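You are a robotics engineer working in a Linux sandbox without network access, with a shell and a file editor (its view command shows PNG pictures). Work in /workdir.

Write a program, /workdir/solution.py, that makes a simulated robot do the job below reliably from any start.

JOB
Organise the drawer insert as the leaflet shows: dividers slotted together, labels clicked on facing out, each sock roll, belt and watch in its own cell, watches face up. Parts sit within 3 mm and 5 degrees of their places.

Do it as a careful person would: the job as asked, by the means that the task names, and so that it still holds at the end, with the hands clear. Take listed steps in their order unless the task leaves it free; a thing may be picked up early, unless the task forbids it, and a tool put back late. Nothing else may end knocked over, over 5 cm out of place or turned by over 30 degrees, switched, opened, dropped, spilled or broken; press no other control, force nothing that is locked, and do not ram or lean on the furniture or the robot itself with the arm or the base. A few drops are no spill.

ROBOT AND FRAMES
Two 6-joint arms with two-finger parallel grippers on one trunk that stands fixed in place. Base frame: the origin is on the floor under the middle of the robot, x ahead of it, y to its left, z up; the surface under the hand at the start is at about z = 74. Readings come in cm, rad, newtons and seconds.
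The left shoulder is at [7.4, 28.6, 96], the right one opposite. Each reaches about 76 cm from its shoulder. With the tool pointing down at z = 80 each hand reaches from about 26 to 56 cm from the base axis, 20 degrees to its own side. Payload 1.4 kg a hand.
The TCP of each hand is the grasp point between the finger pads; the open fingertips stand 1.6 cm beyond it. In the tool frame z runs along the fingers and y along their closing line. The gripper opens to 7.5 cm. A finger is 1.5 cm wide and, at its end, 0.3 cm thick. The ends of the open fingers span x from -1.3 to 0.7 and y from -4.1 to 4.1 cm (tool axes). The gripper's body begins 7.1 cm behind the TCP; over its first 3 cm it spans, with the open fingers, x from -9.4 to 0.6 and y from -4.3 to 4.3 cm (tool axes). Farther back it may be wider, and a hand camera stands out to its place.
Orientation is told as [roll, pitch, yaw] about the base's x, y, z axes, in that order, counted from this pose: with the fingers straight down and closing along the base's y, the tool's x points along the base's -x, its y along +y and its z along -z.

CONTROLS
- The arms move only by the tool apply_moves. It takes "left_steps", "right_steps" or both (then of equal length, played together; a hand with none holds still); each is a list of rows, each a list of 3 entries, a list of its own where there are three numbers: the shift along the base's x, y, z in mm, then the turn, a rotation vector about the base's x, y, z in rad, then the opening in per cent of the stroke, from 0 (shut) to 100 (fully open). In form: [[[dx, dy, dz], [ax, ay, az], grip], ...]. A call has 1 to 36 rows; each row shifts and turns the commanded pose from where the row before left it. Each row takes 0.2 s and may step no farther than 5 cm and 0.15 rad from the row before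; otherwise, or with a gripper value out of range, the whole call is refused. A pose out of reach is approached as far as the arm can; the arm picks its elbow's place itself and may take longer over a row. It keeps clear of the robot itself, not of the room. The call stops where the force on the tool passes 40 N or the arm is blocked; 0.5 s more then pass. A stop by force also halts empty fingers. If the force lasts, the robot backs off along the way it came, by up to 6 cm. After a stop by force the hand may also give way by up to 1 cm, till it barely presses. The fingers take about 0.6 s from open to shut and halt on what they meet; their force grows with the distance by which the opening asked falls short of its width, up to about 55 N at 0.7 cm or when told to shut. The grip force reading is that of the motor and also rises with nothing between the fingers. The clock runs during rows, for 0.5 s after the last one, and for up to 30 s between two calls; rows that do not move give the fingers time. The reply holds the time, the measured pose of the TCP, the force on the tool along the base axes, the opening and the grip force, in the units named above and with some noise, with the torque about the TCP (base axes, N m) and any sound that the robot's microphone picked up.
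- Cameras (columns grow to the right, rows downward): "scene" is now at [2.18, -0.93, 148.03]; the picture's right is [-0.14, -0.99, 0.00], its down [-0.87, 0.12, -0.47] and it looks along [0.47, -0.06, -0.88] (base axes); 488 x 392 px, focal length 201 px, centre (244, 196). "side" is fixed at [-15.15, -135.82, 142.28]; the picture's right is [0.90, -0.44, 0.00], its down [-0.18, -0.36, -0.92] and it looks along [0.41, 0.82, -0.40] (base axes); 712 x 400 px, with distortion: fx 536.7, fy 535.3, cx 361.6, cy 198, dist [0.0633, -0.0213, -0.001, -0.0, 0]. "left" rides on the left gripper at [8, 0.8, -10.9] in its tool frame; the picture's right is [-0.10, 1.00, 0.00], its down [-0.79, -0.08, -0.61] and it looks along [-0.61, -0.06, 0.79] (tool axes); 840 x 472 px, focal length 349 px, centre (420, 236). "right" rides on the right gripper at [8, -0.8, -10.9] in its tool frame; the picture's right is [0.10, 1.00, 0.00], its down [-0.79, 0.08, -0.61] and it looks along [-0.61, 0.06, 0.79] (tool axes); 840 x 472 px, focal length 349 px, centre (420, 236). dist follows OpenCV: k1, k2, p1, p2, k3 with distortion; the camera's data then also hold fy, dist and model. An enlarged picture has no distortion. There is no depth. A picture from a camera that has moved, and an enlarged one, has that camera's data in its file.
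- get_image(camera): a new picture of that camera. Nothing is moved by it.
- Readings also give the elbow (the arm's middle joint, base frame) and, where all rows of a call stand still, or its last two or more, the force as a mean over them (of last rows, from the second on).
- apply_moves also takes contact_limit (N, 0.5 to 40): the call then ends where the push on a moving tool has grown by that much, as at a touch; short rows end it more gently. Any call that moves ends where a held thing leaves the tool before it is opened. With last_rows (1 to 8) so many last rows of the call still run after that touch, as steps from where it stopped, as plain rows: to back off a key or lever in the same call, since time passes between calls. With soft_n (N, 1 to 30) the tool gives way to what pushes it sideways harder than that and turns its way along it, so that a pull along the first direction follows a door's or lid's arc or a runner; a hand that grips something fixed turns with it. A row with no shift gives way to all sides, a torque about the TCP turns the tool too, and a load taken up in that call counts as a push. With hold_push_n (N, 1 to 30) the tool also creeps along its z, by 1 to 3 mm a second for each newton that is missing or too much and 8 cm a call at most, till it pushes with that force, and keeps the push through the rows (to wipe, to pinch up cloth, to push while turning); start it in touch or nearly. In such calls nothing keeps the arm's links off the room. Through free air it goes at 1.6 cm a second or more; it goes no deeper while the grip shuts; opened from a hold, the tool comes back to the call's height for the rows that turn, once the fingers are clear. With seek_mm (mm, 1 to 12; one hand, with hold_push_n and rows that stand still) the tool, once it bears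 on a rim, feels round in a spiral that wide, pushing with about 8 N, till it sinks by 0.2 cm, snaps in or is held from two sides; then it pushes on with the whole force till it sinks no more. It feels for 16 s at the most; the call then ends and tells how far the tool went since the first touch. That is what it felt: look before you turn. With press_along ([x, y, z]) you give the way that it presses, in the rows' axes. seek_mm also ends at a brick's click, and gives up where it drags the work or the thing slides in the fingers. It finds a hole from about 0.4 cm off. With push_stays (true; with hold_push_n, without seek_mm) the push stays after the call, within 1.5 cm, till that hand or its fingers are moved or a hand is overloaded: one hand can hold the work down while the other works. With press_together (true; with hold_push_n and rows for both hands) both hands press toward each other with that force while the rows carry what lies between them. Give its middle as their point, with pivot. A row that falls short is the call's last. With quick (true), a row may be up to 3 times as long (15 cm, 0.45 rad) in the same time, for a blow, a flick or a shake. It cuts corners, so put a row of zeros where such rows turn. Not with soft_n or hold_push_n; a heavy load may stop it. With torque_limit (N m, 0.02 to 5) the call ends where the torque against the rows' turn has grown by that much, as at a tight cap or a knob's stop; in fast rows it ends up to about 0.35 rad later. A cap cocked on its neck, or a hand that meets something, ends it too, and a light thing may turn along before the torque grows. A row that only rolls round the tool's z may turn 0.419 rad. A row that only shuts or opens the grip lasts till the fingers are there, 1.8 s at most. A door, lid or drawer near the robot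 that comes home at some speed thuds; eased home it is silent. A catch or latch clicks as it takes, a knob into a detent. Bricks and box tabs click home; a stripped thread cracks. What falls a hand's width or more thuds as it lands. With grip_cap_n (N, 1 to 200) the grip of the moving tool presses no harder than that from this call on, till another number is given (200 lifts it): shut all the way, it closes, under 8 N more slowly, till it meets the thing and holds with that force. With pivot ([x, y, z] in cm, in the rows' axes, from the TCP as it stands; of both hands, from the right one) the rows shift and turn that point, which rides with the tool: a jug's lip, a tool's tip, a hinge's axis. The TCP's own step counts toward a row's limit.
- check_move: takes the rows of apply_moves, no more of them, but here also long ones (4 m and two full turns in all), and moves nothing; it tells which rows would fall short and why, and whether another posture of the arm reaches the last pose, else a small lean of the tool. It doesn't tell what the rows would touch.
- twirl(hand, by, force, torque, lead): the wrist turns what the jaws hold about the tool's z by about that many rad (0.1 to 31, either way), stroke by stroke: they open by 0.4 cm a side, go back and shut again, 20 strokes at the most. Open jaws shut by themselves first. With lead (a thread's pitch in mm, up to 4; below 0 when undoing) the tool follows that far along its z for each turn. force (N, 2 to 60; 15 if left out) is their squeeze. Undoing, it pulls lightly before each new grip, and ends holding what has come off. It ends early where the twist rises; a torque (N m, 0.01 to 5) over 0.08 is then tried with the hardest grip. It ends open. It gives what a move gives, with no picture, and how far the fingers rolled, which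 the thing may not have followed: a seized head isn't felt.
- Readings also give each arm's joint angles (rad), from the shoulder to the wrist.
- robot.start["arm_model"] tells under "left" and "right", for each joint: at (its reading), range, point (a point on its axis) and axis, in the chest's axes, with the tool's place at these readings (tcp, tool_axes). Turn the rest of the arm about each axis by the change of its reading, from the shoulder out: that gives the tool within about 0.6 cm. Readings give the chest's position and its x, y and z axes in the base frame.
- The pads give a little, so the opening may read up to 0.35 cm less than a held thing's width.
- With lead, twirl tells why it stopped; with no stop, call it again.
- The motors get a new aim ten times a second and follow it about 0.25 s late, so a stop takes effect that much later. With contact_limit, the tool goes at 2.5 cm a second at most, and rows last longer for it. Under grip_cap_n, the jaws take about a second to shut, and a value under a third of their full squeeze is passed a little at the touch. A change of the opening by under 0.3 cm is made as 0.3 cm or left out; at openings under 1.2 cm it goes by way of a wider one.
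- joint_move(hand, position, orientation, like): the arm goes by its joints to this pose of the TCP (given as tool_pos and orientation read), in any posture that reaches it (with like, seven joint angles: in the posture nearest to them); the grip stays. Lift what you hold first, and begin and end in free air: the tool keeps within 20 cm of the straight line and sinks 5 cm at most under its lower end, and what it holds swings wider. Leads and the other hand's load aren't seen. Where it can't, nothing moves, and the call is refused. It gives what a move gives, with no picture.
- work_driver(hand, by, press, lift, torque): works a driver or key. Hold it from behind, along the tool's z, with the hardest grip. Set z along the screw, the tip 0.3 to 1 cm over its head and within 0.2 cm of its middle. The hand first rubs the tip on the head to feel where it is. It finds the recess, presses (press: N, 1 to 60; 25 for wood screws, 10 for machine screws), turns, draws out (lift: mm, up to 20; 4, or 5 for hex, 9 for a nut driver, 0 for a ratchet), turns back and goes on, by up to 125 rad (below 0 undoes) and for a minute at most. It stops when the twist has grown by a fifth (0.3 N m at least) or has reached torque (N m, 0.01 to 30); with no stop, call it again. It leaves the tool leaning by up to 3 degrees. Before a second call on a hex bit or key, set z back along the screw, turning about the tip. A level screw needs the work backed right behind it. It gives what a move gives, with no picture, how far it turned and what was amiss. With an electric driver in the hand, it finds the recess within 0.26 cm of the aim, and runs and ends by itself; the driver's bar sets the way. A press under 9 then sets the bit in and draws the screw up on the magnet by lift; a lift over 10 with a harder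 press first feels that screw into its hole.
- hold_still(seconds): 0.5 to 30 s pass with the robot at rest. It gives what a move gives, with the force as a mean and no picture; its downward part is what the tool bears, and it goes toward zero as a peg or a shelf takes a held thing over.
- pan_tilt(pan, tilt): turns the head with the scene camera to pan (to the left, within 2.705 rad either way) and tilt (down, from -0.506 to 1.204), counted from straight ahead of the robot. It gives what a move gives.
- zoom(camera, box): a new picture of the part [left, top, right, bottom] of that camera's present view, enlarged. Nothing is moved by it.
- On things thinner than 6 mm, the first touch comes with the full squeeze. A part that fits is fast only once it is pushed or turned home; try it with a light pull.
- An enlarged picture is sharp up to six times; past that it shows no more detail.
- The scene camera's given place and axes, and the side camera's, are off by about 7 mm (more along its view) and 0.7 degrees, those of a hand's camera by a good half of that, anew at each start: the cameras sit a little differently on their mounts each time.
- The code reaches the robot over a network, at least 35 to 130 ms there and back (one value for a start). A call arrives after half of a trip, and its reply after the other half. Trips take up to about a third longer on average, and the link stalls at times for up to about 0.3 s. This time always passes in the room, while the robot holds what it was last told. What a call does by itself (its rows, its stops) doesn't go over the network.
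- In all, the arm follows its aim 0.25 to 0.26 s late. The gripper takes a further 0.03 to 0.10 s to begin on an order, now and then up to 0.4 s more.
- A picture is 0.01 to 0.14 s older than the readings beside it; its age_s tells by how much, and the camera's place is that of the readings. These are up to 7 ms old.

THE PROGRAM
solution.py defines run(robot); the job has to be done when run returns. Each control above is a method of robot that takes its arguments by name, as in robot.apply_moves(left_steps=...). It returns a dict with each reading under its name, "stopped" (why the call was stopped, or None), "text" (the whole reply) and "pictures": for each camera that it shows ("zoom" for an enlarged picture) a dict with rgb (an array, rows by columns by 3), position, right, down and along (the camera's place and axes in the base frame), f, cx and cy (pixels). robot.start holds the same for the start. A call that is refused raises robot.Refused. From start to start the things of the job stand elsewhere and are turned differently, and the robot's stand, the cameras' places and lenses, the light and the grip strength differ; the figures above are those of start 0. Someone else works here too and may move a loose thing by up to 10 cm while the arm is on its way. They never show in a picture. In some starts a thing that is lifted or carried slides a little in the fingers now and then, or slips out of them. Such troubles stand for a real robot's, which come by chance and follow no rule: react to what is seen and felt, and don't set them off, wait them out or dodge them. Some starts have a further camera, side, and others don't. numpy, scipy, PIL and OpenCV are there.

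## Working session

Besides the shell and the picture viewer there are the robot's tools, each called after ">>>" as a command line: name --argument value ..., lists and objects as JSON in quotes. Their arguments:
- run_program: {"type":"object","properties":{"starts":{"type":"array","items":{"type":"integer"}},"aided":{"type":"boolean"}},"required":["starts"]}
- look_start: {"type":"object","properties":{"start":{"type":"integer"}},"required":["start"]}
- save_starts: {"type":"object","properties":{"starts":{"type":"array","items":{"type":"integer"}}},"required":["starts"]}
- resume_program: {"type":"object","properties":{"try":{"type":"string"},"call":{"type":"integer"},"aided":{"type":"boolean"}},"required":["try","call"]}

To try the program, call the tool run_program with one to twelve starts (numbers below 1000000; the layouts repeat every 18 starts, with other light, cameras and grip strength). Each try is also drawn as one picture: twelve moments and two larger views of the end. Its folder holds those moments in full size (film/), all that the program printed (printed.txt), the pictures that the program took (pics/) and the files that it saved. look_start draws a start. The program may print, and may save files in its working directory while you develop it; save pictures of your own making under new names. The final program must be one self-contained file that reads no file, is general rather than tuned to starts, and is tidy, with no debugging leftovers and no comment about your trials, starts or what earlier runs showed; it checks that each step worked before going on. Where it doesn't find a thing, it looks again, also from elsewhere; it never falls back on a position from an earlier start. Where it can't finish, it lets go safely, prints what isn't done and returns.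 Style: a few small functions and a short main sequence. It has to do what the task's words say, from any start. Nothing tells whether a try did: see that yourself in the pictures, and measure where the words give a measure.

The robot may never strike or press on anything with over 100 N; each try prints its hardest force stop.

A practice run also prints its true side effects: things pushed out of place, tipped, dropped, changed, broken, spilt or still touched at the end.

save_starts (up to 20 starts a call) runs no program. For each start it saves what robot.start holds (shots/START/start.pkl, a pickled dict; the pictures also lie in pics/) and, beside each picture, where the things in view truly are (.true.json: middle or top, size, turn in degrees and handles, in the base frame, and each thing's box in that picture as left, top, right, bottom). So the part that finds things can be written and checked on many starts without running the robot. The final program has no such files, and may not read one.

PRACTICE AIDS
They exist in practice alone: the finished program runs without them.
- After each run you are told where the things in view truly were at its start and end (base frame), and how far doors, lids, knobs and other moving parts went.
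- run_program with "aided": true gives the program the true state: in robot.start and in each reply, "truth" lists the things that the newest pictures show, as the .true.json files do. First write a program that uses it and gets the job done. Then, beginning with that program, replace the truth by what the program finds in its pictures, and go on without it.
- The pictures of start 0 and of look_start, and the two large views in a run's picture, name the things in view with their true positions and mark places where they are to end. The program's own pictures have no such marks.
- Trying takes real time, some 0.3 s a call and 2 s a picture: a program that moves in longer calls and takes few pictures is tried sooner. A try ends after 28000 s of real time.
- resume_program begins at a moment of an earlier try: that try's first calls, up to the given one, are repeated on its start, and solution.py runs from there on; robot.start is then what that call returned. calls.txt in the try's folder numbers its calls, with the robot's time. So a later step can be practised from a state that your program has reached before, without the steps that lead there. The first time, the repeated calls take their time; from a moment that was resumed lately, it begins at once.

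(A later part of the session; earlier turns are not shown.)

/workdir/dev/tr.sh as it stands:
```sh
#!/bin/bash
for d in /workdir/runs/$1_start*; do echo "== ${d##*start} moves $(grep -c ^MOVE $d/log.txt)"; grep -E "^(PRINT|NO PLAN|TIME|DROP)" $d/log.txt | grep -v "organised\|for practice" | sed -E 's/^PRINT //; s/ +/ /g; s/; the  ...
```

>>> run_program --starts '[112,113,114,115,116,117,118,119,120,121,122,123]'

```text
start 112: the program ran to its end; ended at 2419 s after 1104 calls; force stops 0; side effects: none; picture: runs/037_start112/film.png
truly, at the start (base frame, cm): drawer insert middle [40.5, 6.0, 78.0], turned -90.0 degrees; long divider middle [42.5, 26.5, 76.8], turned 0.0 degrees; long divider middle [42.5, 30.3, 76.8], turned 0.0 degrees; short divider middle [42.5, 34.1, 76.8], turned 0.0 degrees; short divider middle [42.5, 37.9, 76.8], turned 0.0 degrees; short divider middle [42.5, 41.7, 76.8], turned 0.0 degrees; sock roll middle [46.9, -16.0, 77.2], turned -96.0 degrees; sock roll middle [29.5, -24.8, 77.2], turned -90.0 degrees; sock roll middle [46.9, -33.6, 77.2], turned -84.0 degrees; sock roll middle [39.9, -16.1, 77.2], turned 2.0 degrees; sock roll middle [55.1, -27.4, 77.2], turned -70.0 degrees; sock roll middle [38.0, -35.1, 77.2], turned -96.0 degrees; coiled belt middle [51.4, -43.6, 75.5], turned -136.0 degrees; coiled belt middle [29.5, -16.0, 76.3], turned 20.0 degrees; coiled belt middle [38.2, -24.8, 76.3], turned 130.0 degrees; padded watch middle [56.0, -18.5, 77.0], turned -48.0 degrees
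truly, at the end (base frame, cm): drawer insert middle [40.5, 6.1, 78.0], turned -90.0 degrees; long divider middle [44.5, 6.1, 77.6], turned -90.0 degrees; long divider middle [36.5, 6.1, 77.6], turned -90.0 degrees; short divider middle [40.5, -1.4, 77.6], turned 0.0 degrees; short divider middle [40.5, 6.1, 77.6], turned 0.0 degrees; short divider middle [40.5, 13.6, 77.6], turned 0.0 degrees; sock roll middle [48.6, 17.4, 78.0], turned -91.0 degrees; sock roll middle [40.5, 17.4, 78.0], turned -90.0 degrees; sock roll middle [32.5, 17.4, 78.0], turned 89.0 degrees; sock roll middle [48.5, 9.8, 78.0], turned -91.0 degrees; sock roll middle [40.5, 9.7, 78.0], turned 88.0 degrees; sock roll middle [32.6, 9.9, 78.0], turned 90.0 degrees; coiled belt middle [48.4, 2.2, 77.1], turned -60.0 degrees; coiled belt middle [40.6, 2.4, 77.1], turned 95.0 degrees; coiled belt middle [32.7, 2.3, 77.1], turned 115.0 degrees; padded watch middle [48.5, -5.2, 77.8], turned 91.0 degrees
The drawer insert is organised.

start 113: the program ran to its end; ended at 2201 s after 1011 calls; force stops 0; side effects: none; picture: runs/037_start113/film.png
truly, at the start (base frame, cm): drawer insert middle [45.5, 11.0, 78.0], turned -90.0 degrees; long divider middle [47.5, 31.5, 76.8], turned 0.0 degrees; long divider middle [47.5, 35.3, 76.8], turned 0.0 degrees; short divider middle [47.5, 39.1, 76.8], turned 0.0 degrees; short divider middle [47.5, 42.9, 76.8], turned 0.0 degrees; short divider middle [47.5, 46.7, 76.8], turned 0.0 degrees; sock roll middle [51.9, -11.0, 77.2], turned -96.0 degrees; sock roll middle [31.5, -20.2, 77.2], turned -99.0 degrees; sock roll middle [51.9, -28.6, 77.2], turned -84.0 degrees; sock roll middle [43.2, -11.0, 77.2], turned -96.0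 degrees; sock roll middle [52.9, -37.8, 76.4], turned 26.0 degrees; sock roll middle [43.2, -28.6, 77.2], turned -84.0 degrees; coiled belt middle [59.4, -22.9, 76.3], turned 72.0 degrees; coiled belt middle [33.0, -11.8, 76.3], turned 78.0 degrees; coiled belt middle [43.2, -19.8, 76.3], turned 130.0 degrees; padded watch middle [63.1, -9.2, 77.0], turned 120.0 degrees
truly, at the end (base frame, cm): drawer insert middle [45.5, 11.0, 78.0], turned -90.0 degrees; long divider middle [49.5, 11.0, 77.6], turned -90.0 degrees; long divider middle [41.5, 11.1, 77.6], turned -90.0 degrees; short divider middle [45.5, 3.5, 77.6], turned 0.0 degrees; short divider middle [45.5, 11.0, 77.6], turned 0.0 degrees; short divider middle [45.5, 18.5, 77.6], turned 0.0 degrees; sock roll middle [53.7, 22.3, 78.0], turned -88.0 degrees; sock roll middle [45.4, 22.4, 78.0], turned -90.0 degrees; sock roll middle [37.5, 22.1, 78.0], turned 90.0 degrees; sock roll middle [53.6, 14.8, 78.0], turned -90.0 degrees; sock roll middle [45.4, 14.7, 78.0], turned 89.0 degrees; sock roll middle [37.5, 14.7, 78.0], turned -90.0 degrees; coiled belt middle [53.4, 7.3, 77.1], turned 177.0 degrees; coiled belt middle [45.4, 7.1, 77.1], turned -37.0 degrees; coiled belt middle [37.4, 7.3, 77.1], turned -140.0 degrees; padded watch middle [53.5, -0.3, 77.8], turned 90.0 degrees
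The drawer insert is organised.

start 114: the program ran to its end; ended at 2259 s after 1010 calls; force stops 0; side effects: none; picture: runs/037_start114/film.png
truly, at the start (base frame, cm): drawer insert middle [39.9, 1.9, 78.0], turned -90.0 degrees; long divider middle [41.8, 22.4, 76.8], turned 0.0 degrees; long divider middle [41.8, 26.2, 76.8], turned 0.0 degrees; short divider middle [41.8, 30.0, 76.8], turned 0.0 degrees; short divider middle [41.8, 33.8, 76.8], turned 0.0 degrees; short divider middle [41.7, 37.6, 76.8], turned 0.0 degrees; sock roll middle [46.4, -20.1, 77.2], turned -96.0 degrees; sock roll middle [29.0, -28.9, 77.2], turned -90.0 degrees; sock roll middle [44.6, -37.2, 77.2], turned 177.0 degrees; sock roll middle [37.7, -20.1, 77.2], turned -96.0 degrees; sock roll middle [57.0, -29.2, 77.2], turned 92.0 degrees; sock roll middle [37.7, -37.7, 77.2], turned -84.0 degrees; coiled belt middle [51.8, -48.8, 75.5], turned 57.0 degrees; coiled belt middle [28.9, -20.1, 76.3], turned 20.0 degrees; coiled belt middle [37.7, -28.9, 76.3], turned 130.0 degrees; padded watch middle [57.3, -21.2, 77.0], turned -62.0 degrees
truly, at the end (base frame, cm): drawer insert middle [39.9, 1.9, 78.0], turned -90.0 degrees; long divider middle [43.8, 2.0, 77.6], turned -90.0 degrees; long divider middle [35.9, 2.0, 77.6], turned -90.0 degrees; short divider middle [39.9, -5.6, 77.6], turned 0.0 degrees; short divider middle [39.9, 1.9, 77.6], turned 0.0 degrees; short divider middle [39.8, 9.5, 77.6], turned 0.0 degrees; sock roll middle [47.6, 13.1, 78.0], turned -90.0 degrees; sock roll middle [40.0, 13.1, 78.0], turned -90.0 degrees; sock roll middle [31.7, 13.1, 78.0], turned -91.0 degrees; sock roll middle [47.8, 5.9, 78.0], turned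 -91.0 degrees; sock roll middle [39.7, 5.6, 78.0], turned 91.0 degrees; sock roll middle [31.9, 5.6, 78.0], turned 90.0 degrees; coiled belt middle [48.1, -1.9, 77.1], turned 42.0 degrees; coiled belt middle [39.9, -1.6, 77.1], turned 110.0 degrees; coiled belt middle [31.9, -1.8, 77.1], turned 70.0 degrees; padded watch middle [47.9, -9.3, 77.8], turned -89.0 degrees
The drawer insert is organised.

start 115: the program ran to its end; ended at 2389 s after 1077 calls; force stops 0; side effects: none; picture: runs/037_start115/film.png
truly, at the start (base frame, cm): drawer insert middle [45.5, -4.0, 78.0], turned -90.0 degrees; long divider middle [47.5, 16.5, 76.8], turned 0.0 degrees; long divider middle [47.5, 20.3, 76.8], turned 0.0 degrees; short divider middle [47.5, 24.1, 76.8], turned 0.0 degrees; short divider middle [47.5, 27.9, 76.8], turned 0.0 degrees; short divider middle [47.5, 31.7, 76.8], turned 0.0 degrees; sock roll middle [51.9, -26.0, 77.2], turned -96.0 degrees; sock roll middle [31.8, -39.0, 77.2], turned -148.0 degrees; sock roll middle [51.9, -43.6, 77.2], turned -84.0 degrees; sock roll middle [43.2, -26.0, 77.2], turned -96.0 degrees; sock roll middle [60.6, -34.8, 77.2], turned -90.0 degrees; sock roll middle [42.3, -45.5, 77.2], turned 7.0 degrees; coiled belt middle [62.1, -46.1, 76.3], turned -130.0 degrees; coiled belt middle [32.0, -29.2, 76.3], turned 178.0 degrees; coiled belt middle [43.2, -34.8, 76.3], turned 130.0 degrees; padded watch middle [60.6, -26.0, 77.0], turned -90.0 degrees
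truly, at the end (base frame, cm): drawer insert middle [45.4, -4.0, 78.0], turned -90.0 degrees; long divider middle [49.4, -4.0, 77.6], turned -90.0 degrees; long divider middle [41.4, -3.9, 77.6], turned -90.0 degrees; short divider middle [45.4, -11.5, 77.6], turned 0.0 degrees; short divider middle [45.4, -4.0, 77.6], turned 0.0 degrees; short divider middle [45.4, 3.6, 77.6], turned 0.0 degrees; sock roll middle [53.4, 7.2, 78.0], turned -90.0 degrees; sock roll middle [45.4, 7.1, 78.0], turned -89.0 degrees; sock roll middle [37.5, 7.2, 78.0], turned 90.0 degrees; sock roll middle [53.5, -0.2, 78.0], turned -90.0 degrees; sock roll middle [45.4, -0.3, 78.0], turned -89.0 degrees; sock roll middle [37.5, -0.2, 78.0], turned 90.0 degrees; coiled belt middle [53.2, -7.9, 77.1], turned -74.0 degrees; coiled belt middle [45.5, -7.9, 77.1], turned 19.0 degrees; coiled belt middle [37.3, -8.0, 77.1], turned -98.0 degrees; padded watch middle [53.4, -15.2, 77.8], turned -90.0 degrees
The drawer insert is organised.

start 116: the program ran to its end; ended at 2534 s after 1119 calls; force stops 0; side effects: none; picture: runs/037_start116/film.png
truly, at the start (base frame, cm): drawer insert middle [35.5, 6.0, 78.0], turned -90.0 degrees; long divider middle [37.5, 26.5, 76.8], turned 0.0 degrees; long divider middle [37.5, 30.3, 76.8], turned 0.0 degrees; short divider middle [37.5, 34.1, 76.8], turned 0.0 degrees; short divider middle [37.5, 37.9, 76.8], turned 0.0 degrees; short divider middle [37.5, 41.7, 76.8], turned 0.0 degrees; sock roll middle [41.9, -16.0, 77.2], turned -96.0 degrees; sock roll middle [24.6, -26.9, 77.2], turned 15.0 degrees; sock roll middle [41.9, -33.6, 77.2], turned -84.0 degrees; sock roll middle [33.2, -16.0, 77.2], turned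 -96.0 degrees; sock roll middle [51.5, -29.4, 77.2], turned 112.0 degrees; sock roll middle [28.9, -37.3, 77.2], turned -101.0 degrees; coiled belt middle [47.1, -43.5, 75.5], turned 95.0 degrees; coiled belt middle [24.5, -16.0, 76.3], turned 20.0 degrees; coiled belt middle [33.2, -24.8, 76.3], turned 130.0 degrees; padded watch middle [50.9, -13.7, 77.0], turned -173.0 degrees
truly, at the end (base frame, cm): drawer insert middle [35.5, 6.0, 78.0], turned -90.0 degrees; long divider middle [39.5, 6.0, 77.6], turned -90.0 degrees; long divider middle [31.5, 6.0, 77.6], turned -90.0 degrees; short divider middle [35.4, -1.5, 77.6], turned 0.0 degrees; short divider middle [35.5, 6.0, 77.6], turned 0.0 degrees; short divider middle [35.4, 13.5, 77.6], turned 0.0 degrees; sock roll middle [43.5, 17.3, 78.0], turned -90.0 degrees; sock roll middle [35.4, 17.2, 78.0], turned 90.0 degrees; sock roll middle [27.6, 17.1, 78.0], turned 90.0 degrees; sock roll middle [43.3, 9.8, 78.0], turned -90.0 degrees; sock roll middle [35.4, 9.7, 78.0], turned -92.0 degrees; sock roll middle [27.4, 9.6, 78.0], turned 90.0 degrees; coiled belt middle [43.5, 2.2, 77.1], turned 65.0 degrees; coiled belt middle [35.5, 2.0, 77.1], turned -85.0 degrees; coiled belt middle [27.5, 2.4, 77.1], turned -170.0 degrees; padded watch middle [43.6, -5.2, 77.8], turned -91.0 degrees
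The drawer insert is organised.

start 117: the program ran to its end; ended at 2191 s after 951 calls; force stops 0; side effects: none; picture: runs/037_start117/film.png
truly, at the start (base frame, cm): drawer insert middle [40.5, 6.0, 78.0], turned -90.0 degrees; long divider middle [42.5, 26.5, 76.8], turned 0.0 degrees; long divider middle [42.5, 30.3, 76.8], turned 0.0 degrees; short divider middle [42.5, 34.1, 76.8], turned 0.0 degrees; short divider middle [42.5, 37.9, 76.8], turned 0.0 degrees; short divider middle [42.5, 41.7, 76.8], turned 0.0 degrees; sock roll middle [46.9, -16.0, 77.2], turned -96.0 degrees; sock roll middle [29.5, -24.8, 77.2], turned -90.0 degrees; sock roll middle [46.9, -33.6, 77.2], turned -84.0 degrees; sock roll middle [38.2, -16.0, 77.2], turned -96.0 degrees; sock roll middle [48.2, -41.6, 76.4], turned 169.0 degrees; sock roll middle [39.5, -39.4, 76.9], turned -109.0 degrees; coiled belt middle [58.9, -43.0, 75.5], turned 5.0 degrees; coiled belt middle [31.0, -16.0, 76.3], turned -85.0 degrees; coiled belt middle [38.2, -24.8, 76.3], turned 130.0 degrees; padded watch middle [56.3, -32.4, 77.0], turned 89.0 degrees
truly, at the end (base frame, cm): drawer insert middle [40.5, 6.0, 78.0], turned -90.0 degrees; long divider middle [44.5, 6.1, 77.6], turned -90.0 degrees; long divider middle [36.5, 6.1, 77.6], turned -90.0 degrees; short divider middle [40.5, -1.5, 77.6], turned 0.0 degrees; short divider middle [40.5, 6.0, 77.6], turned 0.0 degrees; short divider middle [40.5, 13.5, 77.6], turned 0.0 degrees; sock roll middle [48.5, 17.4, 78.0], turned -89.0 degrees; sock roll middle [40.4, 17.2, 78.0], turned -91.0 degrees; sock roll middle [32.5, 17.0, 78.0], turned 90.0 degrees; sock roll middle [48.5, 9.8, 78.0], turned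 -91.0 degrees; sock roll middle [40.5, 9.7, 78.0], turned -91.0 degrees; sock roll middle [32.5, 9.5, 78.0], turned 90.0 degrees; coiled belt middle [48.4, 2.4, 77.1], turned 50.0 degrees; coiled belt middle [40.3, 2.3, 77.1], turned -115.0 degrees; coiled belt middle [32.7, 2.4, 77.1], turned 70.0 degrees; padded watch middle [48.7, -5.2, 77.8], turned 92.0 degrees
The drawer insert is organised.

start 118: the program ran to its end; ended at 2425 s after 1027 calls; force stops 0; side effects: none; picture: runs/037_start118/film.png
truly, at the start (base frame, cm): drawer insert middle [40.5, 1.0, 78.0], turned -90.0 degrees; long divider middle [42.5, 21.5, 76.8], turned 0.0 degrees; long divider middle [42.5, 25.3, 76.8], turned 0.0 degrees; short divider middle [42.5, 29.1, 76.8], turned 0.0 degrees; short divider middle [42.5, 32.9, 76.8], turned 0.0 degrees; short divider middle [42.5, 36.7, 76.8], turned 0.0 degrees; sock roll middle [46.9, -21.0, 77.2], turned -96.0 degrees; sock roll middle [29.5, -29.8, 77.2], turned -90.0 degrees; sock roll middle [46.9, -38.6, 77.2], turned -84.0 degrees; sock roll middle [38.2, -21.0, 77.2], turned -96.0 degrees; sock roll middle [54.7, -30.8, 77.2], turned -33.0 degrees; sock roll middle [38.2, -38.6, 77.2], turned -84.0 degrees; coiled belt middle [57.2, -41.8, 76.3], turned 132.0 degrees; coiled belt middle [30.5, -20.7, 76.3], turned -7.0 degrees; coiled belt middle [38.2, -29.8, 76.3], turned 130.0 degrees; padded watch middle [55.6, -21.0, 77.0], turned -90.0 degrees
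truly, at the end (base frame, cm): drawer insert middle [40.5, 1.0, 78.0], turned -90.0 degrees; long divider middle [44.5, 1.0, 77.6], turned -90.0 degrees; long divider middle [36.5, 1.0, 77.6], turned -90.0 degrees; short divider middle [40.4, -6.5, 77.6], turned 0.0 degrees; short divider middle [40.4, 1.1, 77.6], turned 0.0 degrees; short divider middle [40.4, 8.5, 77.6], turned 0.0 degrees; sock roll middle [48.8, 12.3, 78.0], turned -90.0 degrees; sock roll middle [40.5, 12.2, 78.0], turned -91.0 degrees; sock roll middle [32.3, 12.2, 78.0], turned 90.0 degrees; sock roll middle [48.5, 4.8, 78.0], turned -90.0 degrees; sock roll middle [40.4, 4.8, 78.0], turned 89.0 degrees; sock roll middle [32.5, 4.7, 78.0], turned 90.0 degrees; coiled belt middle [48.4, -2.8, 77.1], turned -152.0 degrees; coiled belt middle [40.5, -3.0, 77.1], turned 8.0 degrees; coiled belt middle [32.5, -2.7, 77.1], turned -95.0 degrees; padded watch middle [48.4, -10.3, 77.8], turned -90.0 degrees
The drawer insert is organised.

start 119: the program ran to its end; ended at 4208 s after 1592 calls; force stops 0; side effects: none; picture: runs/037_start119/film.png
truly, at the start (base frame, cm): drawer insert middle [45.5, 6.0, 78.0], turned -90.0 degrees; long divider middle [47.5, 26.5, 76.8], turned 0.0 degrees; long divider middle [47.5, 30.3, 76.8], turned 0.0 degrees; short divider middle [47.5, 34.1, 76.8], turned 0.0 degrees; short divider middle [47.5, 37.9, 76.8], turned 0.0 degrees; short divider middle [47.5, 41.7, 76.8], turned 0.0 degrees; sock roll middle [51.9, -16.0, 77.2], turned -96.0 degrees; sock roll middle [34.5, -24.8, 77.2], turned -90.0 degrees; sock roll middle [51.9, -33.6, 77.2], turned -84.0 degrees; sock roll middle [43.2, -16.0, 77.2], turned -96.0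 degrees; sock roll middle [59.5, -31.2, 77.2], turned -106.0 degrees; sock roll middle [43.2, -33.6, 77.2], turned -84.0 degrees; coiled belt middle [61.9, -42.4, 75.5], turned 108.0 degrees; coiled belt middle [34.5, -16.0, 76.3], turned 20.0 degrees; coiled belt middle [43.2, -24.8, 76.3], turned 130.0 degrees; padded watch middle [59.8, -18.8, 77.0], turned 14.0 degrees
truly, at the end (base frame, cm): drawer insert middle [45.5, 6.1, 78.0], turned -90.0 degrees; long divider middle [49.5, 6.0, 77.6], turned -90.0 degrees; long divider middle [41.5, 6.1, 77.6], turned -90.0 degrees; short divider middle [45.4, -1.4, 77.6], turned 0.0 degrees; short divider middle [45.5, 6.1, 77.6], turned 0.0 degrees; short divider middle [45.5, 13.5, 77.6], turned 0.0 degrees; sock roll middle [53.5, 17.3, 78.0], turned 89.0 degrees; sock roll middle [45.4, 2.2, 78.0], turned -91.0 degrees; sock roll middle [37.7, 17.2, 78.0], turned 91.0 degrees; sock roll middle [53.3, 9.8, 78.0], turned -89.0 degrees; sock roll middle [45.4, 9.8, 78.0], turned -90.0 degrees; sock roll middle [37.5, 9.7, 78.0], turned 89.0 degrees; coiled belt middle [53.5, 2.4, 77.1], turned 142.0 degrees; coiled belt middle [34.5, -16.0, 76.3], turned 20.0 degrees; coiled belt middle [43.2, -24.8, 76.3], turned 130.0 degrees; padded watch middle [59.8, -18.8, 77.0], turned 14.0 degrees
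dev time limit

start 120: the program ran to its end; ended at 2925 s after 1316 calls; force stops 0; side effects: none; picture: runs/037_start120/film.png
truly, at the start (base frame, cm): drawer insert middle [50.4, -3.5, 78.0], turned -92.0 degrees; long divider middle [53.0, 17.0, 76.8], turned -2.0 degrees; long divider middle [53.1, 20.8, 76.8], turned -2.0 degrees; short divider middle [53.2, 24.6, 76.8], turned -2.0 degrees; short divider middle [53.4, 28.4, 76.8], turned -2.0 degrees; short divider middle [53.5, 32.2, 76.8], turned -2.0 degrees; sock roll middle [56.2, -25.6, 77.2], turned -98.0 degrees; sock roll middle [38.6, -33.9, 77.2], turned -92.0 degrees; sock roll middle [55.7, -43.2, 77.2], turned -86.0 degrees; sock roll middle [47.5, -25.4, 77.2], turned -98.0 degrees; sock roll middle [64.7, -34.7, 77.2], turned -92.0 degrees; sock roll middle [47.0, -43.0, 77.2], turned -86.0 degrees; coiled belt middle [61.1, -52.8, 75.5], turned 11.0 degrees; coiled belt middle [35.9, -25.7, 76.3], turned 85.0 degrees; coiled belt middle [47.3, -34.2, 76.3], turned 128.0 degrees; padded watch middle [64.9, -25.9, 77.0], turned -92.0 degrees
truly, at the end (base frame, cm): drawer insert middle [50.4, -3.4, 78.0], turned -92.0 degrees; long divider middle [54.4, -3.5, 77.6], turned -92.0 degrees; long divider middle [46.5, -3.2, 77.6], turned -92.0 degrees; short divider middle [50.2, -10.9, 77.6], turned -2.0 degrees; short divider middle [50.4, -3.3, 77.6], turned -2.0 degrees; short divider middle [50.7, 4.2, 77.6], turned -2.0 degrees; sock roll middle [58.9, 7.6, 78.0], turned -93.0 degrees; sock roll middle [50.8, 7.9, 78.0], turned -93.0 degrees; sock roll middle [42.7, 8.1, 78.0], turned 89.0 degrees; sock roll middle [58.5, 0.0, 78.0], turned 87.0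 degrees; sock roll middle [50.4, 0.4, 78.0], turned -91.0 degrees; sock roll middle [42.6, 0.7, 78.0], turned 88.0 degrees; coiled belt middle [58.5, -7.2, 77.1], turned 100.0 degrees; coiled belt middle [50.3, -7.0, 77.1], turned 118.0 degrees; coiled belt middle [42.1, -7.0, 77.1], turned -82.0 degrees; padded watch middle [57.9, -15.0, 77.8], turned -92.0 degrees
The drawer insert is organised.

start 121: the program ran to its end; ended at 4075 s after 1628 calls; force stops 0; side effects: none; picture: runs/037_start121/film.png
truly, at the start (base frame, cm): drawer insert middle [45.5, 11.0, 78.0], turned -90.0 degrees; long divider middle [47.5, 31.5, 76.8], turned 0.0 degrees; long divider middle [47.5, 35.3, 76.8], turned 0.0 degrees; short divider middle [47.5, 39.1, 76.8], turned 0.0 degrees; short divider middle [47.5, 42.9, 76.8], turned 0.0 degrees; short divider middle [47.5, 46.7, 76.8], turned 0.0 degrees; sock roll middle [51.9, -11.0, 77.2], turned -96.0 degrees; sock roll middle [34.5, -19.8, 77.2], turned -90.0 degrees; sock roll middle [51.9, -28.6, 77.2], turned -84.0 degrees; sock roll middle [43.2, -11.0, 77.2], turned -96.0 degrees; sock roll middle [60.6, -19.8, 77.2], turned -90.0 degrees; sock roll middle [43.6, -30.3, 77.2], turned -58.0 degrees; coiled belt middle [62.8, -32.3, 76.3], turned -76.0 degrees; coiled belt middle [34.5, -11.0, 76.3], turned 20.0 degrees; coiled belt middle [43.2, -19.8, 76.3], turned 130.0 degrees; padded watch middle [60.6, -11.0, 77.0], turned -90.0 degrees
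truly, at the end (base frame, cm): drawer insert middle [45.5, 11.0, 78.0], turned -90.0 degrees; long divider middle [49.5, 11.0, 77.6], turned -90.0 degrees; long divider middle [41.5, 11.0, 77.6], turned -90.0 degrees; short divider middle [45.5, 3.5, 77.6], turned 0.0 degrees; short divider middle [45.5, 11.0, 77.6], turned 0.0 degrees; short divider middle [45.5, 18.5, 77.6], turned 0.0 degrees; sock roll middle [53.3, 22.4, 78.0], turned -90.0 degrees; sock roll middle [45.4, 22.3, 78.0], turned -90.0 degrees; sock roll middle [37.6, 22.0, 78.0], turned 91.0 degrees; sock roll middle [53.5, 14.9, 78.0], turned -91.0 degrees; sock roll middle [45.4, 14.8, 78.0], turned -91.0 degrees; sock roll middle [37.5, 14.6, 78.0], turned 90.0 degrees; coiled belt middle [53.6, 7.3, 77.1], turned -6.0 degrees; coiled belt middle [45.4, 7.3, 77.1], turned 65.0 degrees; coiled belt middle [37.5, 7.2, 77.1], turned -110.0 degrees; padded watch middle [53.5, -0.2, 77.8], turned -90.0 degrees
The drawer insert is organised.

start 122: the program ran to its end; ended at 2620 s after 1173 calls; force stops 0; side effects: none; picture: runs/037_start122/film.png
truly, at the start (base frame, cm): drawer insert middle [45.5, 6.0, 78.0], turned -90.0 degrees; long divider middle [47.5, 26.5, 76.8], turned 0.0 degrees; long divider middle [47.5, 30.3, 76.8], turned 0.0 degrees; short divider middle [47.5, 34.1, 76.8], turned 0.0 degrees; short divider middle [47.5, 37.9, 76.8], turned 0.0 degrees; short divider middle [47.5, 41.7, 76.8], turned 0.0 degrees; sock roll middle [51.9, -16.0, 77.2], turned -96.0 degrees; sock roll middle [34.5, -24.8, 77.2], turned -90.0 degrees; sock roll middle [51.9, -33.6, 77.2], turned -84.0 degrees; sock roll middle [43.2, -16.0, 77.2], turned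 -96.0 degrees; sock roll middle [60.1, -19.6, 77.2], turned -54.0 degrees; sock roll middle [40.5, -34.5, 77.2], turned 7.0 degrees; coiled belt middle [60.6, -33.6, 76.3], turned -90.0 degrees; coiled belt middle [34.5, -16.0, 76.3], turned 20.0 degrees; coiled belt middle [43.2, -24.8, 76.3], turned 130.0 degrees; padded watch middle [55.6, -43.5, 76.2], turned 174.0 degrees
truly, at the end (base frame, cm): drawer insert middle [45.5, 6.1, 78.0], turned -90.0 degrees; long divider middle [49.4, 6.1, 77.6], turned -90.0 degrees; long divider middle [41.5, 6.1, 77.6], turned -90.0 degrees; short divider middle [45.5, -1.4, 77.6], turned 0.0 degrees; short divider middle [45.5, 6.1, 77.6], turned 0.0 degrees; short divider middle [45.5, 13.6, 77.6], turned 0.0 degrees; sock roll middle [53.4, 17.4, 78.0], turned -90.0 degrees; sock roll middle [45.5, 17.3, 78.0], turned -91.0 degrees; sock roll middle [37.5, 17.2, 78.0], turned 90.0 degrees; sock roll middle [53.4, 9.8, 78.0], turned -91.0 degrees; sock roll middle [45.7, 9.8, 78.0], turned -91.0 degrees; sock roll middle [37.4, 9.8, 78.0], turned 90.0 degrees; coiled belt middle [53.3, 2.3, 77.1], turned -45.0 degrees; coiled belt middle [45.5, 2.0, 77.1], turned -10.0 degrees; coiled belt middle [37.8, 2.4, 77.1], turned 69.0 degrees; padded watch middle [53.6, -5.3, 77.8], turned -90.0 degrees
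The drawer insert is organised.

start 123: the program ran to its end; ended at 4202 s after 1664 calls; force stops 0; side effects: none; picture: runs/037_start123/film.png
truly, at the start (base frame, cm): drawer insert middle [50.5, 6.0, 78.0], turned -90.0 degrees; long divider middle [52.5, 26.5, 76.8], turned 0.0 degrees; long divider middle [52.5, 30.3, 76.8], turned 0.0 degrees; short divider middle [52.5, 34.1, 76.8], turned 0.0 degrees; short divider middle [52.5, 37.9, 76.8], turned 0.0 degrees; short divider middle [52.5, 41.7, 76.8], turned 0.0 degrees; sock roll middle [56.9, -16.0, 77.2], turned -96.0 degrees; sock roll middle [39.5, -24.8, 77.2], turned -90.0 degrees; sock roll middle [56.9, -33.6, 77.2], turned -84.0 degrees; sock roll middle [48.2, -16.0, 77.2], turned -96.0 degrees; sock roll middle [64.9, -27.8, 77.2], turned 92.0 degrees; sock roll middle [48.2, -33.6, 77.2], turned -84.0 degrees; coiled belt middle [66.1, -36.9, 76.3], turned -39.0 degrees; coiled belt middle [39.7, -17.6, 76.3], turned -1.0 degrees; coiled belt middle [48.2, -24.8, 76.3], turned 130.0 degrees; padded watch middle [68.4, -10.2, 77.0], turned 119.0 degrees
truly, at the end (base frame, cm): drawer insert middle [50.4, 6.1, 78.0], turned -90.0 degrees; long divider middle [54.5, 6.1, 77.6], turned -90.0 degrees; long divider middle [46.5, 6.1, 77.6], turned -90.0 degrees; short divider middle [50.4, -1.4, 77.6], turned 0.0 degrees; short divider middle [50.4, 6.1, 77.6], turned 0.0 degrees; short divider middle [50.5, 13.6, 77.6], turned 0.0 degrees; sock roll middle [58.7, 17.3, 78.0], turned -90.0 degrees; sock roll middle [50.6, 17.4, 78.0], turned -90.0 degrees; sock roll middle [42.5, 17.2, 78.0], turned 89.0 degrees; sock roll middle [58.3, 9.8, 78.0], turned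 -90.0 degrees; sock roll middle [50.5, 9.8, 78.0], turned 90.0 degrees; sock roll middle [42.6, 9.8, 78.0], turned 90.0 degrees; coiled belt middle [58.6, 2.2, 77.1], turned 36.0 degrees; coiled belt middle [50.4, 2.1, 77.1], turned -61.0 degrees; coiled belt middle [42.6, 2.3, 77.1], turned 100.0 degrees; padded watch middle [58.6, -5.1, 77.8], turned 89.0 degrees
dev time limit
```

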